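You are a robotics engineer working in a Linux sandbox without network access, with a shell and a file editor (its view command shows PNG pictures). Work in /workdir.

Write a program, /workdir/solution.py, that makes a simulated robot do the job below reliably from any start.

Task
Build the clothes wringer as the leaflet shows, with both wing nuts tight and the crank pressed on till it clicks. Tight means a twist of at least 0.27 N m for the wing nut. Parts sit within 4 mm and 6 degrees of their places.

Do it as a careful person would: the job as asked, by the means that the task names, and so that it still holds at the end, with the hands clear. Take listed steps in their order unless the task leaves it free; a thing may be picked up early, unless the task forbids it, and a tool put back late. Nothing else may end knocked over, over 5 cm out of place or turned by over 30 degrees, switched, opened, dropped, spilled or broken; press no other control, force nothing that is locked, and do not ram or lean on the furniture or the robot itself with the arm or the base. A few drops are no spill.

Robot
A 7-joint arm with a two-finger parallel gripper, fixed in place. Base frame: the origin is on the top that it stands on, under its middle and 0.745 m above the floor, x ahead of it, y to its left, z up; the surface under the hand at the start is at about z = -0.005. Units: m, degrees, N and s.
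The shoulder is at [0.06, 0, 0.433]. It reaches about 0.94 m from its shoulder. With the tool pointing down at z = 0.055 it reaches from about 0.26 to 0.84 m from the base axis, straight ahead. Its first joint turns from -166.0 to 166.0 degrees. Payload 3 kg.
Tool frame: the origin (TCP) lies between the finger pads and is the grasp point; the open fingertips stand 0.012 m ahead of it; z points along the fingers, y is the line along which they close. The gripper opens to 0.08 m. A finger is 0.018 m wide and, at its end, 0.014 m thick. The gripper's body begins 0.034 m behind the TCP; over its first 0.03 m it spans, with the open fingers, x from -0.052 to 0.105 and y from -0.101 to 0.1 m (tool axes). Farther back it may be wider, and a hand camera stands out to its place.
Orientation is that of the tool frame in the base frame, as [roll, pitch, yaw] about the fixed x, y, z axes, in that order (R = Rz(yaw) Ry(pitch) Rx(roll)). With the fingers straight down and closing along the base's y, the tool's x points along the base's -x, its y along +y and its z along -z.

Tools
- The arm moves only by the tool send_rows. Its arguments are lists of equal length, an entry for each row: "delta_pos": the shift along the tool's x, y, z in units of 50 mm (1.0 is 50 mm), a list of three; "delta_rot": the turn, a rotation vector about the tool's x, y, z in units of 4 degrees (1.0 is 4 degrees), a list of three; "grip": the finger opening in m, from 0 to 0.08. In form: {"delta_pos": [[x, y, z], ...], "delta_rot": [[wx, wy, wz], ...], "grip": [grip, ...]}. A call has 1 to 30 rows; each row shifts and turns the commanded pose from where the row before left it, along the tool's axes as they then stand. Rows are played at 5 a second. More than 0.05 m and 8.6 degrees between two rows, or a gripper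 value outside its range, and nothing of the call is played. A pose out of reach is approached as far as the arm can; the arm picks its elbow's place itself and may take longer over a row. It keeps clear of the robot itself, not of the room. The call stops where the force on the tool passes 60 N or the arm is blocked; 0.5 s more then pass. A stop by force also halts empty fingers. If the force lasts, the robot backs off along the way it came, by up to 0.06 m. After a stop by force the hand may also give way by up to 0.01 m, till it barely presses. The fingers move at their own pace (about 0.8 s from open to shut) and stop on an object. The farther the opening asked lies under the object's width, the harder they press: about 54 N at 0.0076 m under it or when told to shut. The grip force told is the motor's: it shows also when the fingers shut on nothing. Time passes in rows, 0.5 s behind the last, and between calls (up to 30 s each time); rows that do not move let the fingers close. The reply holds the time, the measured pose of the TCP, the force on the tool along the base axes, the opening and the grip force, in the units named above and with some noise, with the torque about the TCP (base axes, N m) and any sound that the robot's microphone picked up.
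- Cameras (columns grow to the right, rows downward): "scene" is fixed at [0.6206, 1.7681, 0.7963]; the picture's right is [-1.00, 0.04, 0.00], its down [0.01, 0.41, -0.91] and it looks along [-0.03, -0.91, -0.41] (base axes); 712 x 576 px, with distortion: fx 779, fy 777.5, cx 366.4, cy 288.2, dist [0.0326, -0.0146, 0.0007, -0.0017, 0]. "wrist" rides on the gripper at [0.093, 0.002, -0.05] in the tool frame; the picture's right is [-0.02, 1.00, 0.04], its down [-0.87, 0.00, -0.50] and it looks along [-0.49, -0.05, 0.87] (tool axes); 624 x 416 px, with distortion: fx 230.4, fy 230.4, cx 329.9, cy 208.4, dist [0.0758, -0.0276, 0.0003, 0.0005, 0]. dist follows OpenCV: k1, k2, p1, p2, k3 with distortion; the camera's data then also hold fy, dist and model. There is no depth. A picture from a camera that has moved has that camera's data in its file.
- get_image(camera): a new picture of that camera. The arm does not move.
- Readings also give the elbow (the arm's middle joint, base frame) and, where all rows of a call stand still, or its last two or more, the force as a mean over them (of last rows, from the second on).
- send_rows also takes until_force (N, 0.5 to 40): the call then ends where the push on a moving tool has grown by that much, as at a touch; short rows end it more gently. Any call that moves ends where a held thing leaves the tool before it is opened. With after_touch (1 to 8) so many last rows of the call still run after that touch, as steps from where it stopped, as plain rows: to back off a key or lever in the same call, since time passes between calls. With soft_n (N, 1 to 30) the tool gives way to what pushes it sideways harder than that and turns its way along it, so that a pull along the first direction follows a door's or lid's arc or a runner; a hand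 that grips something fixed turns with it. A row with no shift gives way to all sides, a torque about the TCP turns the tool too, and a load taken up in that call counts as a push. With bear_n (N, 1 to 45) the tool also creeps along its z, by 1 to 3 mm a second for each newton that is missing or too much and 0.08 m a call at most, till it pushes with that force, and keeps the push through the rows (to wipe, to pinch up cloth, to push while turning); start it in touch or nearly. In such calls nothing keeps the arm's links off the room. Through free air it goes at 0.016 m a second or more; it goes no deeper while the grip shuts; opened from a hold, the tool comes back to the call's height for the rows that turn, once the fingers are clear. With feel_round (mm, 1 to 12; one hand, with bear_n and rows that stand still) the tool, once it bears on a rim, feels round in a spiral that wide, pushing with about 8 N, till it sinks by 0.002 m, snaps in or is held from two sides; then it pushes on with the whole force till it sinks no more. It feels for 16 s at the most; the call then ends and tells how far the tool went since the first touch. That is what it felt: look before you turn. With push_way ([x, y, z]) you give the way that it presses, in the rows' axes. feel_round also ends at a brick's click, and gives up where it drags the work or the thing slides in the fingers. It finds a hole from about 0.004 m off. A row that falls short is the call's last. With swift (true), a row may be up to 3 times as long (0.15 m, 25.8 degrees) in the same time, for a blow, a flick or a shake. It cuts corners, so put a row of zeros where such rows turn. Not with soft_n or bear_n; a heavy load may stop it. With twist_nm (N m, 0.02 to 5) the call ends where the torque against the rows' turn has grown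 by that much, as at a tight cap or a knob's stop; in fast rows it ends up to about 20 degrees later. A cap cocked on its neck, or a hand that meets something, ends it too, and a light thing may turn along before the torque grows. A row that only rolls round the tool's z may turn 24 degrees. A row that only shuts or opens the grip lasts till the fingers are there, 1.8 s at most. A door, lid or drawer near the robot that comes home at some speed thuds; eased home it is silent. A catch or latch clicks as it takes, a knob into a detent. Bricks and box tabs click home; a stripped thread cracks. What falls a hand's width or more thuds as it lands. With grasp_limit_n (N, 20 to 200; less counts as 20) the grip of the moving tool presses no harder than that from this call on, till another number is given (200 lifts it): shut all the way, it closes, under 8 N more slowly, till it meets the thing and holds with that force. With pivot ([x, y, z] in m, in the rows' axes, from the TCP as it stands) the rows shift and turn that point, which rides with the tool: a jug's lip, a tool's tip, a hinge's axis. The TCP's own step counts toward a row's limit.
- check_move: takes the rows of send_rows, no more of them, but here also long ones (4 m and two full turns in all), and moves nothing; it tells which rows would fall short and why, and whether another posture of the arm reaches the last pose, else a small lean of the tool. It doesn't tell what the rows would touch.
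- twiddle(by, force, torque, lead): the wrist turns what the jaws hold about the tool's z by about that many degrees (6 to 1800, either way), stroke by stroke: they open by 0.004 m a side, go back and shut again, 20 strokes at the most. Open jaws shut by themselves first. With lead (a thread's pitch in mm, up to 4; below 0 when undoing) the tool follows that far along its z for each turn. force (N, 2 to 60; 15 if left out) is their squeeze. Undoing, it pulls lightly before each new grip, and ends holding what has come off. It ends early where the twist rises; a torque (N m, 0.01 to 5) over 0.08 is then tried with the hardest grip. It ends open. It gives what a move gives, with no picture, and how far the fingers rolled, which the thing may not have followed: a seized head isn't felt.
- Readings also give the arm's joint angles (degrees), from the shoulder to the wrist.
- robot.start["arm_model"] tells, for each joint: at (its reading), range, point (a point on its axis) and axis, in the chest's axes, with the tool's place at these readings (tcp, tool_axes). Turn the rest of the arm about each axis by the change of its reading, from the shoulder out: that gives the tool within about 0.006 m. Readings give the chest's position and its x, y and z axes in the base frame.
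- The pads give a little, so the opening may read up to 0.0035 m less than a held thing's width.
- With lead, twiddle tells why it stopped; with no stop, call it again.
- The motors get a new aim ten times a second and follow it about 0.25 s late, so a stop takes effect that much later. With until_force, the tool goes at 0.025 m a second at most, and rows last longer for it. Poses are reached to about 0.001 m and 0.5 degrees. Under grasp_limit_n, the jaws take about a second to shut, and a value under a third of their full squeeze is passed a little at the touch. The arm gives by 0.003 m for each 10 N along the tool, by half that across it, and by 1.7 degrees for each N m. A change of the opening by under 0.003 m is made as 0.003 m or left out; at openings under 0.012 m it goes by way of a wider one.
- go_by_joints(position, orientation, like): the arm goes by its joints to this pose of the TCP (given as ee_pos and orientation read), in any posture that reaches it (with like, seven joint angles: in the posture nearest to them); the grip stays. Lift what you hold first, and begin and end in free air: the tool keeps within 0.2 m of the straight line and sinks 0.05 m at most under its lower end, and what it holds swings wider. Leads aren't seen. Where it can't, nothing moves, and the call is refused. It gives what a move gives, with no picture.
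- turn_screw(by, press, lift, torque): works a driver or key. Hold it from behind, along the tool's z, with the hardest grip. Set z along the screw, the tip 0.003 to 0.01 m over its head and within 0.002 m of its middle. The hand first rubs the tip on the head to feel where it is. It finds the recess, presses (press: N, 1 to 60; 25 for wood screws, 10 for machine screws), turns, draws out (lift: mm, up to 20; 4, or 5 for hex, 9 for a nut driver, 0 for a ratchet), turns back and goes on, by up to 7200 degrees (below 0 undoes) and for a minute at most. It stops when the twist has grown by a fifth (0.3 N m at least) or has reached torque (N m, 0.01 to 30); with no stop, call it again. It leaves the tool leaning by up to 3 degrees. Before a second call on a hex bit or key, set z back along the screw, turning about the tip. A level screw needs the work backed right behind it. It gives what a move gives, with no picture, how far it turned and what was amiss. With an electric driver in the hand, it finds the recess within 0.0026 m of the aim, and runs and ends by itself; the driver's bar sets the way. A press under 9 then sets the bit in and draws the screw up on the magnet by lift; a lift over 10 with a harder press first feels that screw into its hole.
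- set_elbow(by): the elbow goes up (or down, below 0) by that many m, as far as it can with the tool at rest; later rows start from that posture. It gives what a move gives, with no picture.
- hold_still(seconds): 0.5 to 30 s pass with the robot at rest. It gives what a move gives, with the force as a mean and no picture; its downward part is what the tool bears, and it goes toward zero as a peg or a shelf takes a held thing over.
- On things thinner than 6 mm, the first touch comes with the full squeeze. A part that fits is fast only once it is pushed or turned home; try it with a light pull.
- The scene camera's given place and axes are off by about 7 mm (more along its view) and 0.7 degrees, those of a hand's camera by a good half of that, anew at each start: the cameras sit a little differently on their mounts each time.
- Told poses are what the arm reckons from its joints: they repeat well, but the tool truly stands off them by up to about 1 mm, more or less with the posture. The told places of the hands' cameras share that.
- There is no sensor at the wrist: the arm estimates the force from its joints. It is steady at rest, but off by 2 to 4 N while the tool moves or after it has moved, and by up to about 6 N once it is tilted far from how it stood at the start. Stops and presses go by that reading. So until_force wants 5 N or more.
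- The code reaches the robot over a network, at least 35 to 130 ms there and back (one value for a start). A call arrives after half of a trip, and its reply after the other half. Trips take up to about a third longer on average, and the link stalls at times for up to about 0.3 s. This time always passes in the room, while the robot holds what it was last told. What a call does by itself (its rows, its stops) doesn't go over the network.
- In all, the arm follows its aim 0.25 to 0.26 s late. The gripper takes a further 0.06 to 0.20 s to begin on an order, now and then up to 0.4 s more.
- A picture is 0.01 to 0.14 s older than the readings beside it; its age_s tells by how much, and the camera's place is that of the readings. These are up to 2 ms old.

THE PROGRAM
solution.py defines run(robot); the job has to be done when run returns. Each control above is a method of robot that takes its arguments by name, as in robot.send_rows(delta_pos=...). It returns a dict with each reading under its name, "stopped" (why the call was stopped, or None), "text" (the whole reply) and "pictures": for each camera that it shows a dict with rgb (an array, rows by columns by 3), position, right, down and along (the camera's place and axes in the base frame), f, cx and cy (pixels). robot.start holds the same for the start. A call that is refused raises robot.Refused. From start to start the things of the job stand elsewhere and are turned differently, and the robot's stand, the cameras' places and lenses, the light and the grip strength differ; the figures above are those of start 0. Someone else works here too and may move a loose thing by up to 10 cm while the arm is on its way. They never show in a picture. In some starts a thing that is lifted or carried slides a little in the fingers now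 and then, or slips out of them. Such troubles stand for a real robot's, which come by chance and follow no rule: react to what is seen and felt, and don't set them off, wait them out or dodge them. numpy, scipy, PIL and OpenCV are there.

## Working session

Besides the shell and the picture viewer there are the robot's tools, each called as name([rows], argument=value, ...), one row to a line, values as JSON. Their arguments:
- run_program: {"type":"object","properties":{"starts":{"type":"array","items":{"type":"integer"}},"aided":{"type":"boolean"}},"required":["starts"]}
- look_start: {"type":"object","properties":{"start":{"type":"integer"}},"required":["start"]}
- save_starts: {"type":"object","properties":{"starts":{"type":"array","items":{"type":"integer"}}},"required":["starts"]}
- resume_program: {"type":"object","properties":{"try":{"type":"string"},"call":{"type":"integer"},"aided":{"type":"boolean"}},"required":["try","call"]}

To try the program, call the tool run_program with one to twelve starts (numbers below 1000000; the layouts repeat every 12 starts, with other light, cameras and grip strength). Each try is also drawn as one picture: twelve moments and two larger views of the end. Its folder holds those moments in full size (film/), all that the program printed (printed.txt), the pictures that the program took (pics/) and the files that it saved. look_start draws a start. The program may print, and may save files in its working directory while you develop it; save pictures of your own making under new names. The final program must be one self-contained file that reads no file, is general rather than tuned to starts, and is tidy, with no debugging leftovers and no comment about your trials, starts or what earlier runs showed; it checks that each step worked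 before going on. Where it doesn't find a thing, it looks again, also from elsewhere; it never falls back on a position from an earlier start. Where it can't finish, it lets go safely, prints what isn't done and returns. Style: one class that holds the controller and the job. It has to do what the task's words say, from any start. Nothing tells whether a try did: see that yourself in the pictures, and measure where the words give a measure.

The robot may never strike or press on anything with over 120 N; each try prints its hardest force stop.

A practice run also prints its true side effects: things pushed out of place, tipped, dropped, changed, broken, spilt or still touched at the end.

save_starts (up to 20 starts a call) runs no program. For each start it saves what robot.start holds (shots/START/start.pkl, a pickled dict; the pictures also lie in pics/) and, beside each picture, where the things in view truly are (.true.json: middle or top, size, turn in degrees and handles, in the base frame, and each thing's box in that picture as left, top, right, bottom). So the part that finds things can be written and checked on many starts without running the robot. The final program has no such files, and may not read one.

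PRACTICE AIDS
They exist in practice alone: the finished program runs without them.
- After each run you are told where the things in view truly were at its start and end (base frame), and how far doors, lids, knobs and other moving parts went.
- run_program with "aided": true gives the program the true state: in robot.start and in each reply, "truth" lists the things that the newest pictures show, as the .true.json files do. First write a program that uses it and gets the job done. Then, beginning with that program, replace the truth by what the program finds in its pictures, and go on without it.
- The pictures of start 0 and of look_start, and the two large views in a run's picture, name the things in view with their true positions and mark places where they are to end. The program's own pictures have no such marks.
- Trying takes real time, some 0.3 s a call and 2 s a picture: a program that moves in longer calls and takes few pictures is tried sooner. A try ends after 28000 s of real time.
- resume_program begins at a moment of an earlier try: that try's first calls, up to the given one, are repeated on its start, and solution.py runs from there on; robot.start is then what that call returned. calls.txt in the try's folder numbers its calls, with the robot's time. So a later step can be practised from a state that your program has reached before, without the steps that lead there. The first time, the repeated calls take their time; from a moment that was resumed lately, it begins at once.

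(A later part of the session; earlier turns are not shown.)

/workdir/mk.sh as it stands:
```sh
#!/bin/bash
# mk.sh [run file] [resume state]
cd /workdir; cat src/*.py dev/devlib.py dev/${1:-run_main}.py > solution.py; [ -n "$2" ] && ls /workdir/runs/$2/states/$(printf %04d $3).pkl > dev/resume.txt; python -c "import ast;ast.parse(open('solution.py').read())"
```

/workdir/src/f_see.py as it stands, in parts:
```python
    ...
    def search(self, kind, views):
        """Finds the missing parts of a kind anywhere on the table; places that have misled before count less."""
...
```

run_program(starts=[139,140,141,142,143,144,145,146,147,148,149,150])

```text
start 139: the program ran to its end; ended at 1339 s after 724 calls; force stops 0; side effects: none; picture: runs/050_start139/film.png
truly, at the start (base frame, m): drip pan middle [0.501, -0.464, 0.017], turned -94.0 degrees; drive roller middle [0.365, -0.639, 0.029], turned 81.0 degrees; top roller middle [0.368, -0.564, 0.029], turned 81.0 degrees; top bar middle [0.279, -0.806, 0.018], turned 40.0 degrees; feed shelf middle [0.526, -0.255, 0.019], turned -98.0 degrees; bearing fork middle [0.249, -0.092, 0.01], turned -73.0 degrees; pressure block middle [0.438, -0.126, 0.019], turned 131.0 degrees; coil spring middle [0.399, 0.035, 0.008], turned -90.0 degrees; cloth guide middle [0.295, -0.139, 0.018], turned 64.0 degrees; steel washer middle [0.491, -0.02, 0.016], turned -113.0 degrees; bearing fork middle [0.33, -0.135, 0.037], turned 111.0 degrees; pressure block middle [0.43, -0.051, 0.019], turned -6.0 degrees; coil spring middle [0.479, 0.057, 0.008], turned -19.0 degrees; cloth guide middle [0.373, 0.013, 0.018], turned -91.0 degrees; steel washer middle [0.562, -0.031, 0.016], turned 75.0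 degrees; wringer crank middle [0.604, -0.246, 0.012], turned 79.0 degrees
truly, at the end (base frame, m): drip pan middle [0.344, -0.368, 0.028], turned -100.0 degrees; drive roller middle [0.345, -0.36, 0.065], turned -9.0 degrees; top roller middle [0.344, -0.369, 0.101], turned -9.0 degrees; top bar middle [0.343, -0.368, 0.156], turned 80.0 degrees; feed shelf middle [0.394, -0.376, 0.074], turned -99.0 degrees; bearing fork middle [0.328, -0.467, 0.077], turned -99.0 degrees; pressure block middle [0.36, -0.27, 0.119], turned 81.0 degrees; cloth guide middle [0.384, -0.44, 0.089], turned 20.0 degrees; steel washer middle [0.308, -0.462, 0.155], turned 156.0 degrees; bearing fork middle [0.36, -0.269, 0.077], turned 81.0 degrees; pressure block middle [0.327, -0.467, 0.119], turned 81.0 degrees; coil spring middle [0.36, -0.269, 0.132], turned -34.0 degrees; cloth guide middle [0.404, -0.312, 0.089], turned -86.0 degrees; steel washer middle [0.38, -0.273, 0.155], turned 46.0 degrees; wringer crank middle [0.368, -0.222, 0.047], turned -12.0 degrees; wing nut middle [0.38, -0.273, 0.166], turned 26.0 degrees
The wringer is built: both wing nuts are tight and the crank has clicked on.

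start 140: the program ran to its end; ended at 1271 s after 641 calls; force stops 0; side effects: none; picture: runs/050_start140/film.png
truly, at the start (base frame, m): drip pan middle [0.71, 0.178, 0.014], turned 134.0 degrees; drive roller middle [0.755, -0.067, 0.026], turned 130.0 degrees; top roller middle [0.699, -0.015, 0.026], turned 130.0 degrees; top bar middle [0.901, -0.091, 0.022], turned 25.0 degrees; feed shelf middle [0.587, 0.323, 0.015], turned 129.0 degrees; bearing fork middle [0.284, 0.328, 0.033], turned -8.0 degrees; pressure block middle [0.322, 0.22, 0.015], turned -176.0 degrees; coil spring middle [0.327, 0.418, 0.014], turned -29.0 degrees; cloth guide middle [0.567, 0.42, 0.005], turned 69.0 degrees; steel washer middle [0.364, 0.445, 0.012], turned 130.0 degrees; bearing fork middle [0.383, 0.259, 0.033], turned 106.0 degrees; pressure block middle [0.444, 0.339, 0.015], turned 156.0 degrees; coil spring middle [0.266, 0.469, 0.004], turned 166.0 degrees; cloth guide middle [0.432, 0.444, 0.015], turned -35.0 degrees; steel washer middle [0.417, 0.493, 0.012], turned -40.0 degrees; wringer crank middle [0.506, 0.298, 0.035], turned 130.0 degrees
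truly, at the end (base frame, m): drip pan middle [0.533, 0.098, 0.025], turned 130.0 degrees; drive roller middle [0.528, 0.104, 0.061], turned 40.0 degrees; top roller middle [0.535, 0.097, 0.098], turned -140.0 degrees; top bar middle [0.534, 0.097, 0.154], turned 130.0 degrees; feed shelf middle [0.573, 0.131, 0.071], turned 130.0 degrees; bearing fork middle [0.469, 0.175, 0.074], turned 130.0 degrees; pressure block middle [0.598, 0.019, 0.116], turned 130.0 degrees; coil spring middle [0.598, 0.02, 0.129], turned -51.0 degrees; cloth guide middle [0.614, 0.08, 0.087], turned 90.0 degrees; steel washer middle [0.583, 0.007, 0.153], turned -137.0 degrees; bearing fork middle [0.599, 0.02, 0.074], turned -50.0 degrees; pressure block middle [0.468, 0.175, 0.116], turned 129.0 degrees; coil spring middle [0.468, 0.175, 0.129], turned 137.0 degrees; cloth guide middle [0.531, 0.181, 0.087], turned -30.0 degrees; steel washer middle [0.484, 0.188, 0.153], turned -136.0 degrees; wringer crank middle [0.437, 0.213, 0.044], turned 39.0 degrees
The wringer is built: both wing nuts are tight and the crank has clicked on.

start 141: the program ran to its end; ended at 1277 s after 652 calls; force stops 0; side effects: none; picture: runs/050_start141/film.png
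truly, at the start (base frame, m): drip pan middle [0.636, 0.405, 0.02], turned -33.0 degrees; drive roller middle [0.759, 0.176, 0.033], turned -33.0 degrees; top roller middle [0.686, 0.211, 0.033], turned 147.0 degrees; top bar middle [0.877, 0.068, 0.024], turned -69.0 degrees; feed shelf middle [0.446, 0.498, 0.022], turned -36.0 degrees; bearing fork middle [0.279, 0.471, 0.04], turned 154.0 degrees; pressure block middle [0.335, 0.427, 0.022], turned -93.0 degrees; coil spring middle [0.151, 0.484, 0.02], turned 63.0 degrees; cloth guide middle [0.355, 0.654, 0.011], turned 150.0 degrees; steel washer middle [0.214, 0.558, 0.019], turned -37.0 degrees; bearing fork middle [0.121, 0.403, 0.04], turned -83.0 degrees; pressure block middle [0.227, 0.365, 0.022], turned -29.0 degrees; coil spring middle [0.163, 0.513, 0.02], turned -41.0 degrees; cloth guide middle [0.293, 0.365, 0.021], turned -175.0 degrees; steel washer middle [0.248, 0.624, 0.019], turned 169.0 degrees; wringer crank middle [0.398, 0.459, 0.042], turned 147.0 degrees
truly, at the end (base frame, m): drip pan middle [0.486, 0.267, 0.032], turned 147.0 degrees; drive roller middle [0.48, 0.274, 0.07], turned 58.0 degrees; top roller middle [0.488, 0.267, 0.108], turned -122.0 degrees; top bar middle [0.487, 0.268, 0.166], turned 148.0 degrees; feed shelf middle [0.516, 0.313, 0.08], turned -33.0 degrees; bearing fork middle [0.399, 0.325, 0.083], turned -32.0 degrees; pressure block middle [0.399, 0.325, 0.127], turned -33.0 degrees; coil spring middle [0.399, 0.325, 0.14], turned -122.0 degrees; cloth guide middle [0.574, 0.276, 0.096], turned -122.0 degrees; bearing fork middle [0.577, 0.211, 0.083], turned -33.0 degrees; pressure block middle [0.577, 0.212, 0.127], turned -33.0 degrees; cloth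 guide middle [0.459, 0.35, 0.096], turned -178.0 degrees; steel washer middle [0.411, 0.343, 0.165], turned 80.0 degrees; wringer crank middle [0.356, 0.353, 0.051], turned 57.0 degrees; wing nut middle [0.411, 0.343, 0.177], turned 151.0 degrees; wing nut middle [0.564, 0.193, 0.177], turned -30.0 degrees
The wringer is built: both wing nuts are tight and the crank has clicked on.

start 142: the program ran to its end; ended at 1350 s after 728 calls; force stops 0; side effects: none; picture: runs/050_start142/film.png
truly, at the start (base frame, m): drip pan middle [0.685, 0.152, 0.014], turned -45.0 degrees; drive roller middle [0.748, -0.07, 0.026], turned -47.0 degrees; top roller middle [0.69, -0.021, 0.026], turned -47.0 degrees; top bar middle [0.834, -0.202, 0.019], turned 168.0 degrees; feed shelf middle [0.54, 0.324, 0.015], turned -47.0 degrees; bearing fork middle [0.465, 0.44, 0.033], turned 76.0 degrees; pressure block middle [0.37, 0.404, 0.015], turned -70.0 degrees; coil spring middle [0.148, 0.377, 0.004], turned 17.0 degrees; cloth guide middle [0.423, 0.387, 0.014], turned 53.0 degrees; steel washer middle [0.324, 0.424, 0.012], turned -55.0 degrees; bearing fork middle [0.211, 0.285, 0.033], turned -50.0 degrees; pressure block middle [0.316, 0.301, 0.015], turned -151.0 degrees; coil spring middle [0.243, 0.468, 0.004], turned -148.0 degrees; cloth guide middle [0.402, 0.321, 0.014], turned 97.0 degrees; steel washer middle [0.38, 0.473, 0.012], turned 153.0 degrees; wringer crank middle [0.487, 0.253, 0.012], turned 60.0 degrees
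truly, at the end (base frame, m): drip pan middle [0.517, 0.083, 0.025], turned -48.0 degrees; drive roller middle [0.511, 0.089, 0.062], turned 42.0 degrees; top roller middle [0.517, 0.081, 0.099], turned 43.0 degrees; top bar middle [0.516, 0.084, 0.155], turned -47.0 degrees; feed shelf middle [0.554, 0.118, 0.072], turned -48.0 degrees; bearing fork middle [0.448, 0.158, 0.075], turned -47.0 degrees; pressure block middle [0.447, 0.159, 0.117], turned 133.0 degrees; coil spring middle [0.586, 0.008, 0.13], turned -21.0 degrees; cloth guide middle [0.51, 0.167, 0.087], turned 48.0 degrees; steel washer middle [0.57, -0.006, 0.154], turned -152.0 degrees; bearing fork middle [0.585, 0.007, 0.075], turned -47.0 degrees; pressure block middle [0.586, 0.008, 0.117], turned 133.0 degrees; coil spring middle [0.448, 0.159, 0.13], turned -167.0 degrees; cloth guide middle [0.599, 0.069, 0.087], turned 93.0 degrees; steel washer middle [0.463, 0.172, 0.154], turned -115.0 degrees; wringer crank middle [0.415, 0.195, 0.044], turned -136.0 degrees
The wringer is built: both wing nuts are tight and the crank has clicked on.

start 143: the program ran to its end; ended at 1318 s after 683 calls; force stops 0; side effects: none; picture: runs/050_start143/film.png
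truly, at the start (base frame, m): drip pan middle [0.691, 0.351, 0.017], turned -18.0 degrees; drive roller middle [0.796, 0.12, 0.029], turned -35.0 degrees; top roller middle [0.728, 0.155, 0.029], turned -35.0 degrees; top bar middle [0.887, 0.004, 0.022], turned -134.0 degrees; feed shelf middle [0.504, 0.447, 0.019], turned -40.0 degrees; bearing fork middle [0.322, 0.477, 0.037], turned 162.0 degrees; pressure block middle [0.2, 0.311, 0.013], turned -89.0 degrees; coil spring middle [0.223, 0.502, 0.008], turned 10.0 degrees; cloth guide middle [0.337, 0.313, 0.018], turned 137.0 degrees; steel washer middle [0.285, 0.513, 0.016], turned 156.0 degrees; bearing fork middle [0.358, 0.402, 0.037], turned -73.0 degrees; pressure block middle [0.45, 0.576, 0.01], turned -88.0 degrees; coil spring middle [0.187, 0.523, 0.008], turned -81.0 degrees; cloth guide middle [0.388, 0.449, 0.018], turned 70.0 degrees; steel washer middle [0.324, 0.577, 0.016], turned 151.0 degrees; wringer crank middle [0.554, 0.484, 0.014], turned -23.0 degrees
truly, at the end (base frame, m): drip pan middle [0.537, 0.22, 0.028], turned 146.0 degrees; drive roller middle [0.531, 0.224, 0.065], turned 55.0 degrees; top roller middle [0.538, 0.22, 0.102], turned 55.0 degrees; top bar middle [0.538, 0.22, 0.159], turned 145.0 degrees; feed shelf middle [0.567, 0.262, 0.075], turned -35.0 degrees; bearing fork middle [0.454, 0.278, 0.078], turned -35.0 degrees; pressure block middle [0.62, 0.161, 0.12], turned -35.0 degrees; coil spring middle [0.62, 0.162, 0.134], turned -99.0 degrees; cloth guide middle [0.62, 0.224, 0.091], turned 96.0 degrees; steel washer middle [0.608, 0.145, 0.157], turned 61.0 degrees; bearing fork middle [0.621, 0.162, 0.078], turned -35.0 degrees; pressure block middle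 [0.453, 0.277, 0.12], turned 145.0 degrees; coil spring middle [0.453, 0.278, 0.134], turned -176.0 degrees; cloth guide middle [0.512, 0.299, 0.091], turned 68.0 degrees; steel washer middle [0.465, 0.295, 0.157], turned -87.0 degrees; wringer crank middle [0.413, 0.305, 0.047], turned 55.0 degrees
The wringer is built: both wing nuts are tight and the crank has clicked on.

start 144: the program ran to its end; ended at 1381 s after 700 calls; force stops 0; side effects: none; picture: runs/050_start144/film.png
truly, at the start (base frame, m): drip pan middle [0.707, 0.144, 0.015], turned 120.0 degrees; drive roller middle [0.678, -0.04, 0.027], turned -55.0 degrees; top roller middle [0.73, -0.097, 0.027], turned -55.0 degrees; top bar middle [0.869, -0.187, 0.016], turned 43.0 degrees; feed shelf middle [0.58, 0.323, 0.016], turned -60.0 degrees; bearing fork middle [0.291, 0.291, 0.035], turned -57.0 degrees; pressure block middle [0.298, 0.206, 0.007], turned 31.0 degrees; coil spring middle [0.249, 0.446, 0.005], turned 77.0 degrees; cloth guide middle [0.535, 0.442, 0.016], turned 93.0 degrees; steel washer middle [0.375, 0.459, 0.014], turned -73.0 degrees; bearing fork middle [0.237, 0.334, 0.035], turned -123.0 degrees; pressure block middle [0.353, 0.33, 0.017], turned 44.0 degrees; coil spring middle [0.303, 0.425, 0.015], turned -110.0 degrees; cloth guide middle [0.415, 0.338, 0.016], turned 105.0 degrees; steel washer middle [0.439, 0.496, 0.014], turned -51.0 degrees; wringer crank middle [0.538, 0.262, 0.014], turned -54.0 degrees
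truly, at the end (base frame, m): drip pan middle [0.52, 0.088, 0.026], turned -55.0 degrees; drive roller middle [0.514, 0.095, 0.064], turned 35.0 degrees; top roller middle [0.519, 0.087, 0.102], turned 35.0 degrees; top bar middle [0.52, 0.089, 0.158], turned 125.0 degrees; feed shelf middle [0.562, 0.119, 0.074], turned -55.0 degrees; bearing fork middle [0.46, 0.174, 0.077], turned 125.0 degrees; pressure block middle [0.577, 0.004, 0.12], turned 125.0 degrees; coil spring middle [0.46, 0.174, 0.133], turned 45.0 degrees; cloth guide middle [0.601, 0.064, 0.09], turned 112.0 degrees; steel washer middle [0.561, -0.008, 0.157], turned -164.0 degrees; bearing fork middle [0.578, 0.004, 0.077], turned 125.0 degrees; pressure block middle [0.46, 0.174, 0.12], turned -55.0 degrees; coil spring middle [0.578, 0.004, 0.133], turned 163.0 degrees; cloth guide middle [0.524, 0.174, 0.09], turned 105.0 degrees; steel washer middle [0.478, 0.186, 0.157], turned -132.0 degrees; wringer crank middle [0.432, 0.214, 0.046], turned 34.0 degrees
The wringer is built: both wing nuts are tight and the crank has clicked on.

start 145: the program ran to its end; ended at 1204 s after 637 calls; force stops 0; side effects: none; picture: runs/050_start145/film.png
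truly, at the start (base frame, m): drip pan middle [0.791, 0.096, 0.017], turned 123.0 degrees; drive roller middle [0.809, -0.142, 0.029], turned -49.0 degrees; top roller middle [0.753, -0.093, 0.029], turned -49.0 degrees; top bar middle [0.884, -0.198, 0.028], turned -148.0 degrees; feed shelf middle [0.609, 0.25, 0.019], turned -68.0 degrees; bearing fork middle [0.351, 0.233, 0.036], turned -90.0 degrees; pressure block middle [0.437, 0.164, 0.019], turned 44.0 degrees; coil spring middle [0.346, 0.379, 0.008], turned 106.0 degrees; cloth guide middle [0.483, 0.279, 0.018], turned 167.0 degrees; steel washer middle [0.41, 0.352, 0.016], turned 131.0 degrees; bearing fork middle [0.57, 0.385, 0.027], turned 77.0 degrees; pressure block middle [0.46, 0.231, 0.019], turned 0.0 degrees; coil spring middle [0.326, 0.418, 0.008], turned 64.0 degrees; cloth guide middle [0.632, 0.322, 0.007], turned 120.0 degrees; steel washer middle [0.461, 0.401, 0.016], turned -35.0 degrees; wringer crank middle [0.566, 0.184, 0.016], turned 18.0 degrees
truly, at the end (base frame, m): drip pan middle [0.584, 0.014, 0.028], turned -48.0 degrees; drive roller middle [0.58, 0.019, 0.064], turned 41.0 degrees; top roller middle [0.584, 0.013, 0.101], turned 41.0 degrees; top bar middle [0.586, 0.014, 0.156], turned -49.0 degrees; feed shelf middle [0.623, 0.047, 0.074], turned -49.0 degrees; bearing fork middle [0.651, -0.062, 0.077], turned -49.0 degrees; pressure block middle [0.651, -0.061, 0.119], turned 131.0 degrees; cloth guide middle [0.58, 0.096, 0.089], turned 177.0 degrees; steel washer middle [0.636, -0.075, 0.155], turned 35.0 degrees; bearing fork middle [0.519, 0.088, 0.077], turned 131.0 degrees; pressure block middle [0.519, 0.089, 0.119], turned -49.0 degrees; coil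 spring middle [0.519, 0.089, 0.131], turned 50.0 degrees; cloth guide middle [0.666, -0.002, 0.089], turned 82.0 degrees; steel washer middle [0.535, 0.103, 0.155], turned 56.0 degrees; wringer crank middle [0.488, 0.125, 0.047], turned 41.0 degrees; wing nut middle [0.635, -0.075, 0.166], turned -95.0 degrees
The wringer is built: both wing nuts are tight and the crank has clicked on.

start 146: the program ran to its end; ended at 1399 s after 716 calls; force stops 0; side effects: none; picture: runs/050_start146/film.png
truly, at the start (base frame, m): drip pan middle [0.697, 0.041, 0.012], turned -57.0 degrees; drive roller middle [0.723, -0.204, 0.024], turned -57.0 degrees; top roller middle [0.673, -0.144, 0.024], turned -57.0 degrees; top bar middle [0.781, -0.35, 0.012], turned 33.0 degrees; feed shelf middle [0.583, 0.218, 0.013], turned -57.0 degrees; bearing fork middle [0.453, 0.283, 0.032], turned 17.0 degrees; pressure block middle [0.392, 0.217, 0.014], turned 90.0 degrees; coil spring middle [0.342, 0.333, 0.012], turned -67.0 degrees; cloth guide middle [0.44, 0.184, 0.013], turned -38.0 degrees; steel washer middle [0.383, 0.368, 0.01], turned -39.0 degrees; bearing fork middle [0.214, 0.216, 0.003], turned 81.0 degrees; pressure block middle [0.308, 0.199, 0.014], turned 63.0 degrees; coil spring middle [0.283, 0.316, 0.012], turned -168.0 degrees; cloth guide middle [0.532, 0.359, 0.013], turned -2.0 degrees; steel washer middle [0.45, 0.412, 0.01], turned 147.0 degrees; wringer crank middle [0.633, 0.269, 0.006], turned 114.0 degrees
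truly, at the end (base frame, m): drip pan middle [0.517, -0.007, 0.023], turned -57.0 degrees; drive roller middle [0.511, -0.001, 0.061], turned 33.0 degrees; top roller middle [0.517, -0.008, 0.099], turned -147.0 degrees; top bar middle [0.517, -0.008, 0.157], turned 123.0 degrees; feed shelf middle [0.561, 0.02, 0.071], turned -57.0 degrees; bearing fork middle [0.46, 0.08, 0.074], turned 123.0 degrees; pressure block middle [0.46, 0.079, 0.117], turned 123.0 degrees; coil spring middle [0.461, 0.079, 0.131], turned -74.0 degrees; cloth guide middle [0.598, -0.037, 0.087], turned -62.0 degrees; steel washer middle [0.555, -0.107, 0.155], turned -131.0 degrees; bearing fork middle [0.573, -0.097, 0.074], turned 123.0 degrees; pressure block middle [0.573, -0.096, 0.117], turned 123.0 degrees; cloth guide middle [0.525, 0.078, 0.087], turned 19.0 degrees; steel washer middle [0.478, 0.091, 0.155], turned 55.0 degrees; wringer crank middle [0.433, 0.123, 0.043], turned 32.0 degrees; wing nut middle [0.478, 0.091, 0.167], turned 88.0 degrees
The wringer is built: both wing nuts are tight and the crank has clicked on.

start 147: the program ran to its end; ended at 1349 s after 695 calls; force stops 0; side effects: none; picture: runs/050_start147/film.png
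truly, at the start (base frame, m): drip pan middle [0.624, 0.22, 0.011], turned -44.0 degrees; drive roller middle [0.71, -0.005, 0.024], turned 137.0 degrees; top roller middle [0.647, 0.04, 0.024], turned 137.0 degrees; top bar middle [0.867, -0.047, 0.015], turned -124.0 degrees; feed shelf middle [0.469, 0.383, 0.013], turned -32.0 degrees; bearing fork middle [0.328, 0.324, 0.031], turned 83.0 degrees; pressure block middle [0.227, 0.255, 0.013], turned 176.0 degrees; coil spring middle [0.179, 0.469, 0.001], turned -172.0 degrees; cloth guide middle [0.151, 0.296, 0.012], turned -6.0 degrees; steel washer middle [0.24, 0.461, 0.01], turned -51.0 degrees; bearing fork middle [0.303, 0.265, 0.031], turned -58.0 degrees; pressure block middle [0.369, 0.376, 0.013], turned 48.0 degrees; coil spring middle [0.131, 0.454, 0.001], turned 1.0 degrees; cloth guide middle [0.166, 0.341, 0.012], turned 123.0 degrees; steel washer middle [0.297, 0.52, 0.01], turned -59.0 degrees; wringer crank middle [0.464, 0.293, 0.01], turned 54.0 degrees
truly, at the end (base frame, m): drip pan middle [0.462, 0.132, 0.023], turned -43.0 degrees; drive roller middle [0.456, 0.138, 0.06], turned 47.0 degrees; top roller middle [0.463, 0.132, 0.098], turned 47.0 degrees; top bar middle [0.462, 0.132, 0.156], turned -43.0 degrees; feed shelf middle [0.498, 0.171, 0.07], turned -43.0 degrees; bearing fork middle [0.386, 0.203, 0.074], turned -43.0 degrees; pressure block middle [0.539, 0.061, 0.117], turned 137.0 degrees; coil spring middle [0.386, 0.204, 0.13], turned 150.0 degrees; cloth guide middle [0.448, 0.218, 0.086], turned -27.0 degrees; steel washer middle [0.524, 0.046, 0.154], turned -155.0 degrees; bearing fork middle [0.539, 0.061, 0.074], turned 137.0 degrees; pressure block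 middle [0.386, 0.203, 0.117], turned -43.0 degrees; coil spring middle [0.54, 0.062, 0.13], turned -28.0 degrees; cloth guide middle [0.547, 0.125, 0.086], turned 69.0 degrees; steel washer middle [0.4, 0.219, 0.154], turned -96.0 degrees; wringer crank middle [0.348, 0.237, 0.042], turned -132.0 degrees
The wringer is built: both wing nuts are tight and the crank has clicked on.

start 148: the program ran to its end; ended at 1304 s after 674 calls; force stops 0; side effects: none; picture: runs/050_start148/film.png
truly, at the start (base frame, m): drip pan middle [0.624, 0.358, 0.011], turned -34.0 degrees; drive roller middle [0.744, 0.156, 0.024], turned -35.0 degrees; top roller middle [0.673, 0.193, 0.024], turned -35.0 degrees; top bar middle [0.866, 0.081, 0.017], turned 63.0 degrees; feed shelf middle [0.424, 0.504, 0.013], turned 148.0 degrees; bearing fork middle [0.19, 0.342, 0.032], turned -45.0 degrees; pressure block middle [0.314, 0.453, 0.013], turned 85.0 degrees; coil spring middle [0.126, 0.531, 0.001], turned 87.0 degrees; cloth guide middle [0.328, 0.509, 0.012], turned 125.0 degrees; steel washer middle [0.203, 0.573, 0.01], turned 146.0 degrees; bearing fork middle [0.201, 0.417, 0.032], turned 38.0 degrees; pressure block middle [0.374, 0.608, 0.013], turned -74.0 degrees; coil spring middle [0.174, 0.527, 0.011], turned -114.0 degrees; cloth guide middle [0.241, 0.392, 0.012], turned 71.0 degrees; steel washer middle [0.249, 0.642, 0.01], turned 143.0 degrees; wringer crank middle [0.388, 0.459, 0.034], turned 145.0 degrees
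truly, at the end (base frame, m): drip pan middle [0.471, 0.262, 0.023], turned -35.0 degrees; drive roller middle [0.464, 0.267, 0.062], turned 55.0 degrees; top roller middle [0.473, 0.262, 0.101], turned 55.0 degrees; top bar middle [0.473, 0.261, 0.16], turned -35.0 degrees; feed shelf middle [0.503, 0.306, 0.072], turned 145.0 degrees; bearing fork middle [0.56, 0.2, 0.076], turned -35.0 degrees; pressure block middle [0.56, 0.2, 0.12], turned -35.0 degrees; coil spring middle [0.559, 0.2, 0.134], turned 51.0 degrees; cloth guide middle [0.445, 0.346, 0.089], turned 122.0 degrees; steel washer middle [0.546, 0.182, 0.159], turned -119.0 degrees; bearing fork middle [0.385, 0.323, 0.076], turned 145.0 degrees; pressure block middle [0.384, 0.323, 0.12], turned 145.0 degrees; coil spring middle [0.384, 0.324, 0.134], turned -55.0 degrees; cloth guide middle [0.56, 0.267, 0.089], turned 37.0 degrees; steel washer middle [0.397, 0.341, 0.159], turned -137.0 degrees; wringer crank middle [0.341, 0.353, 0.043], turned -121.0 degrees
The wringer is built: both wing nuts are tight and the crank has clicked on.

start 149: the program ran to its end; ended at 1216 s after 624 calls; force stops 0; side effects: none; picture: runs/050_start149/film.png
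truly, at the start (base frame, m): drip pan middle [0.746, 0.126, 0.016], turned -56.0 degrees; drive roller middle [0.789, -0.122, 0.028], turned -52.0 degrees; top roller middle [0.734, -0.067, 0.028], turned 128.0 degrees; top bar middle [0.805, -0.209, 0.027], turned 47.0 degrees; feed shelf middle [0.618, 0.288, 0.017], turned 144.0 degrees; bearing fork middle [0.497, 0.283, 0.035], turned 16.0 degrees; pressure block middle [0.405, 0.2, 0.018], turned 76.0 degrees; coil spring middle [0.305, 0.45, 0.007], turned 22.0 degrees; cloth guide middle [0.498, 0.374, 0.017], turned 35.0 degrees; steel washer middle [0.418, 0.404, 0.015], turned 113.0 degrees; bearing fork middle [0.417, 0.319, 0.035], turned -66.0 degrees; pressure block middle [0.576, 0.386, 0.018], turned 170.0 degrees; coil spring middle [0.333, 0.408, 0.007], turned -94.0 degrees; cloth guide middle [0.332, 0.23, 0.017], turned 146.0 degrees; steel washer middle [0.474, 0.453, 0.015], turned -47.0 degrees; wringer crank middle [0.595, 0.225, 0.015], turned 151.0 degrees
truly, at the end (base frame, m): drip pan middle [0.572, 0.049, 0.027], turned 128.0 degrees; drive roller middle [0.567, 0.054, 0.064], turned 38.0 degrees; top roller middle [0.571, 0.047, 0.101], turned -142.0 degrees; top bar middle [0.572, 0.048, 0.157], turned 128.0 degrees; feed shelf middle [0.612, 0.081, 0.074], turned 128.0 degrees; bearing fork middle [0.509, 0.128, 0.077], turned 128.0 degrees; pressure block middle [0.633, -0.031, 0.119], turned 128.0 degrees; coil spring middle [0.509, 0.128, 0.132], turned -8.0 degrees; cloth guide middle [0.571, 0.132, 0.089], turned 30.0 degrees; steel washer middle [0.617, -0.043, 0.155], turned -165.0 degrees; bearing fork middle [0.634, -0.031, 0.077], turned -52.0 degrees; pressure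 block middle [0.508, 0.128, 0.119], turned 128.0 degrees; coil spring middle [0.634, -0.031, 0.132], turned -151.0 degrees; cloth guide middle [0.652, 0.029, 0.089], turned 150.0 degrees; steel washer middle [0.524, 0.142, 0.155], turned 33.0 degrees; wringer crank middle [0.479, 0.166, 0.046], turned -141.0 degrees
The wringer is built: both wing nuts are tight and the crank has clicked on.

start 150: the program ran to its end; ended at 1657 s after 1022 calls; force stops 0; side effects: none; picture: runs/050_start150/film.png
truly, at the start (base frame, m): drip pan middle [0.614, 0.277, 0.019], turned -30.0 degrees; drive roller middle [0.741, 0.07, 0.032], turned -33.0 degrees; top roller middle [0.671, 0.105, 0.032], turned -33.0 degrees; top bar middle [0.821, -0.039, 0.029], turned -105.0 degrees; feed shelf middle [0.421, 0.393, 0.021], turned -32.0 degrees; bearing fork middle [0.272, 0.286, 0.039], turned 98.0 degrees; pressure block middle [0.331, 0.556, 0.016], turned -180.0 degrees; coil spring middle [0.127, 0.451, 0.009], turned 1.0 degrees; cloth guide middle [0.205, 0.344, 0.02], turned 125.0 degrees; steel washer middle [0.203, 0.466, 0.018], turned -11.0 degrees; bearing fork middle [0.3, 0.332, 0.039], turned 71.0 degrees; pressure block middle [0.204, 0.238, 0.021], turned -110.0 degrees; coil spring middle [0.067, 0.343, 0.009], turned 157.0 degrees; cloth guide middle [0.29, 0.478, 0.02], turned 31.0 degrees; steel washer middle [0.241, 0.529, 0.018], turned 147.0 degrees; wringer crank middle [0.181, 0.547, 0.013], turned -172.0 degrees
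truly, at the end (base frame, m): drip pan middle [0.472, 0.166, 0.031], turned -33.0 degrees; drive roller middle [0.464, 0.171, 0.069], turned 56.0 degrees; top roller middle [0.472, 0.166, 0.108], turned -124.0 degrees; top bar middle [0.471, 0.167, 0.166], turned -33.0 degrees; feed shelf middle [0.5, 0.212, 0.079], turned -33.0 degrees; bearing fork middle [0.558, 0.109, 0.082], turned 146.0 degrees; pressure block middle [0.382, 0.225, 0.126], turned 146.0 degrees; cloth guide middle [0.444, 0.25, 0.095], turned 114.0 degrees; steel washer middle [0.547, 0.091, 0.164], turned -101.0 degrees; bearing fork middle [0.382, 0.225, 0.082], turned 146.0 degrees; pressure block middle [0.558, 0.109, 0.126], turned 146.0 degrees; coil spring middle [0.382, 0.225, 0.14], turned 124.0 degrees; cloth guide middle [0.558, 0.174, 0.095], turned 7.0 degrees; steel washer middle [0.394, 0.243, 0.164], turned 64.0 degrees; wringer crank middle [0.34, 0.253, 0.051], turned 55.0 degrees; wing nut middle [0.395, 0.243, 0.176], turned 104.0 degrees
The wringer is built: both wing nuts are tight and the crank has clicked on.
```

```bash
cd /workdir; cp -r src bak/src_050; ls runs/050_start150 runs/050_start150/film; for k in $(seq 139 150); do echo -n "$k: hold_still $(grep -c hold_still runs/050_start$k/calls.txt) pics $(grep -c get_image runs/050_start$k/calls.txt) joints $(grep -c go_by runs/050_start$k/calls.txt); "; done; echo; cat dev/fp.py; python -c "
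from PIL import Image
print(Image.open('/workdir/runs/050_start150/film.png').size)"
```

```text
runs/050_start150:
calls.txt
film
film.png
pics
printed.txt
solution.py

runs/050_start150/film:
00_0s.png
01_40s.png
02_125s.png
03_184s.png
04_261s.png
05_407s.png
06_559s.png
07_864s.png
08_1011s.png
09_1182s.png
10_1458s.png
11_1657s.png
139: hold_still 0 pics 133 joints 0; 140: hold_still 0 pics 109 joints 0; 141: hold_still 1 pics 114 joints 0; 142: hold_still 0 pics 130 joints 0; 143: hold_still 3 pics 129 joints 0; 144: hold_still 1 pics 120 joints 0; 145: hold_still 0 pics 113 joints 0; 146: hold_still 0 pics 123 joints 0; 147: hold_still 2 pics 126 joints 0; 148: hold_still 1 pics 119 joints 0; 149: hold_still 0 pics 115 joints 0; 150: hold_still 0 pics 127 joints 0; 
"""fp.py RUN t0 t1 [most]: pictures of a final-build run between two times"""
import sys,glob,json,numpy as np
from PIL import Image,ImageDraw
run,t0,t1=sys.argv[1],float(sys.argv[2]),float(sys.argv[3]); most=int(sys.argv[4]) if len(sys.argv)>4 else 24
C=[l.split() for l in open(f'/workdir/runs/{run}/calls.txt') if 'get_image' in l]
P=sorted(glob.glob(f'/workdir/runs/{run}/pics/*wrist.png'),key=lambda f:int(f.split('/')[-1].split('_')[0]))
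print(len(C),len(P)); P=P[len(P)-len(C):]
S=[(c,p) for c,p in zip(C,P) if t0<=float(c[1])<=t1]; print(len(S)); S=S[:most]
W=Image.new('RGB',(312*5,208*((len(S)+4)//5)))
for i,(c,p) in enumerate(S):
    im=Image.open(p).rotate(180).resize((312,208),Image.LANCZOS); ImageDraw.Draw(im).text((2,2),f'{c[0]} {c[1]}s '+p.split('/')[-1][:4],fill=(255,0,0)); W.paste(im,(312*(i%5),208*(i//5)))
W.save('/workdir/v/a.png')
(1280, 1000)
```

View /workdir/runs/050_start150/film.png

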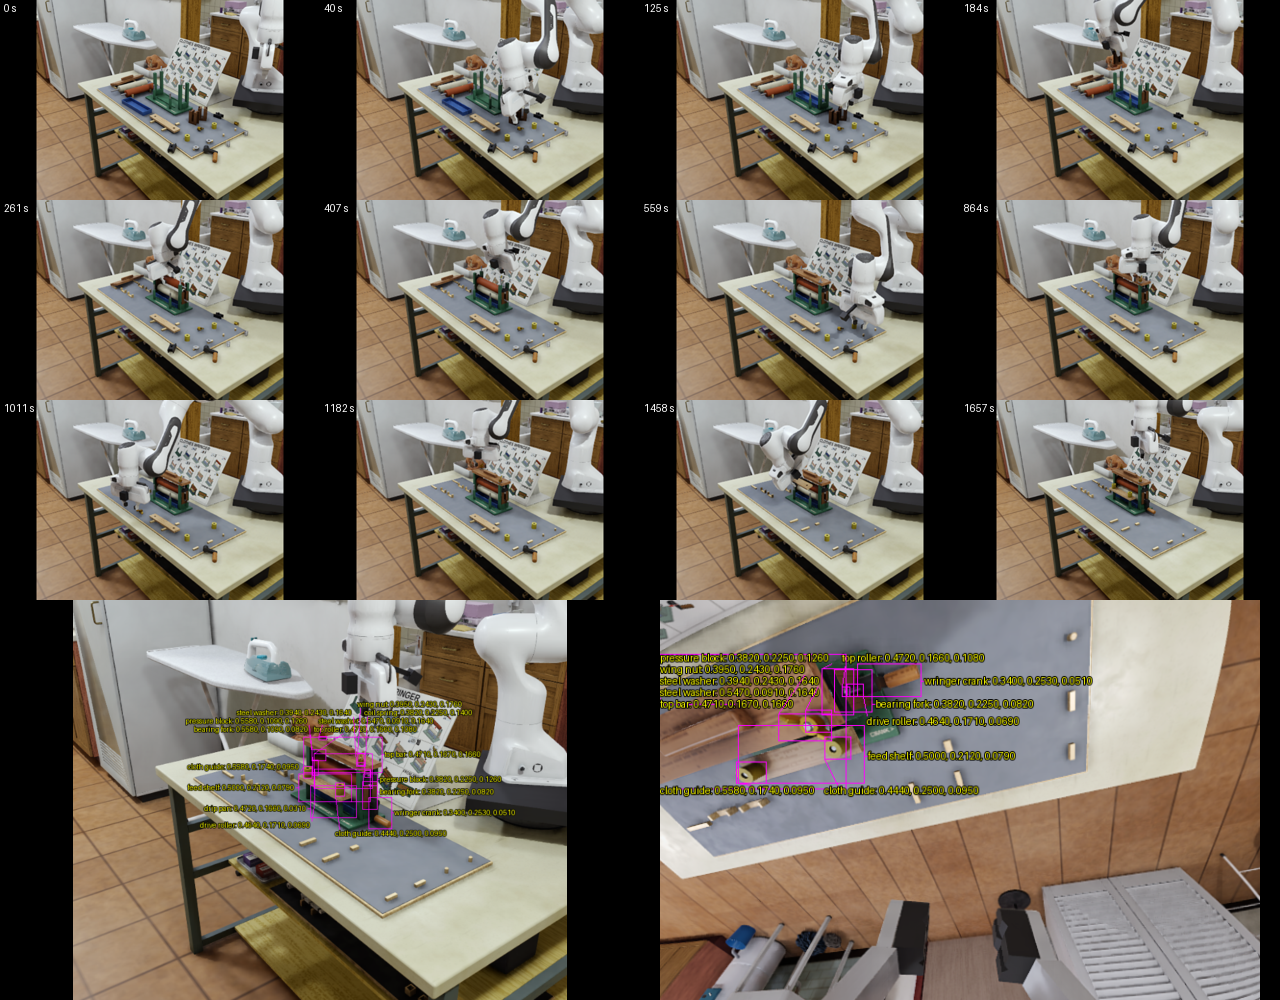

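```bash
cd /workdir && python - <<'E'
for k in range(139,151):
    C=[l.split() for l in open(f'runs/050_start{k}/calls.txt') if l[0].isdigit()]
    I=[c for c in C if 'get_image' in c]
    g=[(int(b[0])-int(a[0]),a[0],a[1],b[1]) for a,b in zip(I,I[1:]) if int(b[0])-int(a[0])>25]
    print(k,g)
E
sed -n 345,600p runs/050_start150/calls.txt | awk '{printf "%s%.1f ", ($4=="get_image"?"\nIMG":""), $2-p; p=$2}'
```

```text
139 [(88, '381', '696.1', '870.7'), (78, '531', '974.0', '1134.0')]
140 [(92, '299', '575.1', '770.2'), (87, '456', '896.6', '1089.4')]
141 [(89, '339', '657.0', '850.6'), (92, '463', '911.9', '1100.0')]
142 [(72, '337', '641.4', '784.7'), (91, '461', '880.6', '1052.0')]
143 [(68, '351', '678.2', '823.8'), (86, '455', '884.8', '1056.1')]
144 [(83, '337', '664.5', '845.9'), (92, '491', '967.3', '1158.7')]
145 [(79, '297', '564.1', '718.4'), (76, '416', '786.5', '937.9')]
146 [(85, '365', '700.3', '879.8'), (89, '510', '995.2', '1177.1')]
147 [(83, '327', '630.0', '800.8'), (82, '470', '912.5', '1078.6')]
148 [(84, '333', '649.5', '831.0'), (85, '476', '930.8', '1114.1')]
149 [(76, '279', '537.4', '702.1'), (83, '414', '804.5', '971.6')]
150 [(204, '352', '643.7', '941.8'), (274, '630', '1067.7', '1441.5')]
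635.9 
IMG0.1 1.2 1.0 1.9 1.2 2.4 
IMG0.0 1.1 2.4 1.7 1.4 2.7 1.2 1.1 1.2 1.1 1.2 1.2 1.1 1.2 1.1 1.2 1.1 1.2 1.1 1.2 1.2 1.1 1.2 1.1 1.2 1.1 1.2 1.1 1.2 1.1 1.2 1.1 1.2 1.2 1.1 1.2 1.1 1.2 1.1 1.2 1.1 1.2 1.2 1.1 1.2 1.1 1.4 2.4 1.0 1.3 2.2 1.3 2.4 0.9 1.4 2.9 1.8 2.4 0.9 1.4 3.0 1.1 1.2 1.1 1.2 1.1 1.2 1.2 1.1 1.2 1.1 1.2 1.2 1.1 1.4 2.3 1.0 1.4 2.7 1.2 1.1 1.2 1.1 1.2 1.1 1.2 1.2 1.1 1.2 1.1 1.2 1.2 1.1 1.2 1.1 1.2 1.1 1.2 1.1 1.2 1.1 1.2 1.1 1.2 1.2 1.1 1.2 1.1 1.2 1.1 1.2 1.1 1.2 1.1 1.2 1.2 1.1 1.2 1.1 1.4 2.3 1.0 1.4 4.5 1.8 2.4 1.0 1.3 6.6 1.2 1.1 1.2 1.1 1.2 1.1 1.2 1.2 1.1 1.2 1.1 1.2 1.1 1.2 1.2 1.1 1.2 1.1 1.2 1.1 1.2 1.1 1.2 1.1 1.2 1.1 1.2 1.2 1.1 1.2 1.1 1.2 1.1 1.2 1.1 1.4 2.3 1.0 1.4 7.0 1.4 2.3 1.0 1.3 6.6 1.3 2.4 1.0 1.3 6.6 1.3 2.4 1.1 1.4 7.6 2.2 2.3 1.0 1.3 4.1 1.1 1.2 1.1 1.2 1.2 1.3 1.2 1.1 1.2 1.2 1.1 1.1 1.2 1.4 2.1 
IMG0.1 3.8 
IMG0.0 3.2 
IMG0.1 3.4 
IMG0.0 7.9 2.8 
IMG0.1 1.2 
IMG0.1 1.1 1.9 1.0 1.5 1.8 6.3 0.9 2.4 1.1 2.4 4.0 
IMG0.1 1.4 
IMG0.1 1.1 2.1 1.0 1.8 1.3 1.8 3.2 1.2 
IMG0.0 2.3 1.2 2.4 1.7 
IMG0.1 2.6 1.2 
IMG0.0 1.1 2.0 
```

```bash
cd /workdir && python - <<'E'
import glob,re,numpy as np
rows=[]
for f in sorted(glob.glob('runs/0[34]*_start*/log.txt')):
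    L=open(f).read().split('\n')
    runs=[];cur=None;idle=[]
    for l in L:
        if l.startswith('stroke'):
            p=l.split(); 
            if cur is not None: runs.append(cur)
            cur=None
            if p[2]=='False': cur=[float(p[3])]
            else:
                m=re.search(r'\[(.*?)\]',l); idle.append(float(m.group(1).split(',')[2]))
        elif l.startswith('snug') and cur is not None: cur.append(float(l.split()[2]))
        elif l.startswith('TIGHT'): cur=None
    if idle: print(f.split('/')[1],'idle %.2f sd %.2f n %d'%(np.mean(idle),np.std(idle),len(idle)),[(r[0],len(r)-1,round(np.mean(r[1:]),2),max(r[1:])) for r in runs if len(r)>1])
E
```

```text
030_start24 idle -0.14 sd 0.12 n 28 []
030_start31 idle -0.09 sd 0.07 n 24 []
030_start32 idle 0.03 sd 0.06 n 28 []
030_start33 idle -0.01 sd 0.06 n 26 []
030_start34 idle -0.06 sd 0.06 n 20 []
030_start35 idle 0.02 sd 0.06 n 22 [(-0.9, 16, np.float64(0.18), 0.52)]
031_start36 idle 0.07 sd 0.06 n 28 []
031_start37 idle 0.04 sd 0.07 n 20 [(0.2, 11, np.float64(0.16), 0.27)]
031_start38 idle -0.19 sd 0.09 n 26 []
031_start39 idle -0.15 sd 0.06 n 24 []
031_start40 idle -0.02 sd 0.05 n 28 []
031_start41 idle 0.06 sd 0.05 n 22 [(-0.6, 11, np.float64(0.11), 0.25)]
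031_start42 idle -0.04 sd 0.08 n 22 [(-0.0, 10, np.float64(0.06), 0.17), (0.2, 10, np.float64(0.08), 0.31)]
031_start44 idle 0.10 sd 0.07 n 28 []
031_start45 idle -0.15 sd 0.07 n 25 [(-0.7, 11, np.float64(0.15), 0.45), (-0.8, 15, np.float64(0.07), 0.3)]
031_start47 idle 0.02 sd 0.09 n 22 []
034_start43 idle -0.03 sd 0.05 n 24 []
042_start48 idle -0.11 sd 0.07 n 28 []
042_start49 idle -0.12 sd 0.10 n 20 [(0.3, 40, np.float64(0.24), 0.61)]
042_start50 idle 0.07 sd 0.10 n 25 [(2.4, 12, np.float64(0.11), 0.21), (2.1, 10, np.float64(0.05), 0.16)]
042_start51 idle 0.12 sd 0.11 n 24 []
042_start52 idle 0.12 sd 0.06 n 28 [(0.2, 33, np.float64(0.23), 0.47)]
042_start53 idle 0.05 sd 0.08 n 22 []
042_start54 idle -0.06 sd 0.07 n 22 [(-0.1, 10, np.float64(0.03), 0.15)]
042_start55 idle 0.13 sd 0.07 n 24 []
042_start56 idle 0.00 sd 0.06 n 28 []
042_start57 idle -0.09 sd 0.08 n 26 []
042_start58 idle -0.05 sd 0.07 n 21 []
042_start59 idle 0.02 sd 0.07 n 22 []
049_start202 idle -0.05 sd 0.06 n 20 []
049_start203 idle -0.02 sd 0.07 n 22 [(0.3, 17, np.float64(0.23), 0.59)]
049_start204 idle 0.13 sd 0.07 n 28 []
049_start205 idle 0.07 sd 0.05 n 20 []
049_start206 idle -0.12 sd 0.07 n 26 []
049_start207 idle 0.05 sd 0.06 n 24 []
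049_start209 idle 0.10 sd 0.06 n 22 []
049_start210 idle 0.16 sd 0.10 n 22 []
049_start211 idle 0.08 sd 0.04 n 24 []
049_start84 idle -0.00 sd 0.06 n 27 []
049_start85 idle 0.05 sd 0.10 n 20 []
049_start91 idle -0.10 sd 0.06 n 24 []
```

```bash
cd /workdir && for k in 049_start203 042_start49 049_start210; do echo "== $k"; grep -E "^stroke|^snug|^TIGHT" runs/$k/log.txt | awk '/^stroke/{printf "\nS%s %s h%s m%s |", $2,$3,$4,$8} /^snug/{printf " %s/%s", $2,$3} /^TIGHT/{printf "\n%s\n",$0}' | grep -E "False|TIGHT" | cut -c1-700; done
```

```text
== 049_start203
S11 False h-0.4 m0.09] | 0.59/0.04 0.47/0.32 0.59/0.2 0.59/0.3 0.65/0.45 0.53/0.09 0.65/0.38 0.53/0.4 0.65/0.43 0.53/0.18 0.59/0.31 0.47/0.25 0.53/0.08 0.53/-0.06 0.47/0.26 0.59/0.2 0.71/0.1 0.59/0.36 0.76/0.47 0.76/0.24 0.82/0.34 0.88/0.52 0.88/0.5 0.76/0.51 0.88/0.57
TIGHT True -0.0068
S11 False h0.3 m-0.12] | 0.65/-0.08 0.88/0.43 0.71/0.43 0.94/0.59 0.82/0.25 0.88/0.31 0.76/0.13 0.65/0.58 0.76/0.09 0.82/0.31 0.71/0.35 0.71/0.02 0.71/0.09 0.76/-0.05 0.59/0.08 0.71/0.26 0.82/0.12
S12 False h-0.1 m-0.37] | 0.76/0.11 0.88/0.4 0.94/0.27 0.88/0.42 1.0/0.4 0.88/0.59 0.94/0.47 1.0/0.34 0.88/0.11 1.0/0.55 1.06/0.47 0.94/0.95 1.18/0.78
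TIGHT True -0.7852
== 042_start49
S10 False h0.1 m-0.09] | 0.06/0.15 0.12/0.18 0.29/0.07 0.35/0.21 0.29/0.27 0.35/0.23 0.29/0.32 0.41/0.45 0.41/0.31 0.47/0.44 0.47/0.35 0.53/0.48 0.53/0.33 0.65/0.39 0.59/0.53 0.59/0.38 0.47/0.51 0.71/0.48 0.65/0.41 0.59/0.51 0.65/0.59 0.76/0.69
TIGHT True -0.6245
S10 False h0.3 m-0.05] | -0.0/0.07 0.12/0.13 0.12/-0.0 0.12/0.09 0.12/0.16 0.12/0.12 0.06/0.21 0.18/0.13 0.24/0.16 0.12/0.19 0.24/0.17 0.24/0.16 0.18/0.17 0.24/0.1 0.24/0.25 0.12/0.21 0.29/0.25 0.29/0.22 0.18/0.1 0.35/0.17 0.35/0.12 0.41/0.19 0.41/0.15 0.47/0.16 0.47/0.15 0.41/0.32 0.59/0.3 0.41/0.23 0.59/0.37 0.59/0.25 0.59/0.36 0.59/0.37 0.59/0.42 0.65/0.29 0.65/0.45 0.71/0.46 0.76/0.45 0.71/0.41 0.82/0.61 0.88/0.51
S11 False h0.1 m0.48] | 0.12/0.62 0.29/0.7 0.35/0.78
TIGHT True -0.2565
== 049_start210
S11 False h0.1 m0.19] | 0.29/0.18 0.35/0.4 0.41/0.38 0.29/0.46 0.41/0.36 0.41/0.26 0.47/0.49 0.59/0.48 0.53/0.52 0.41/0.56 0.47/0.51 0.47/0.65
TIGHT True -0.7753
S11 False h-0.0 m0.09] | 0.29/0.1 0.18/0.33 0.24/0.37 0.29/0.45 0.35/0.47 0.41/0.49 0.41/0.46 0.53/0.27 0.53/0.28 0.35/0.46 0.47/0.59 0.65/0.54 0.65/0.59
TIGHT True -0.5465
```

```bash
cd /workdir && ./mk.sh run_main
```

```text
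(no output)
```

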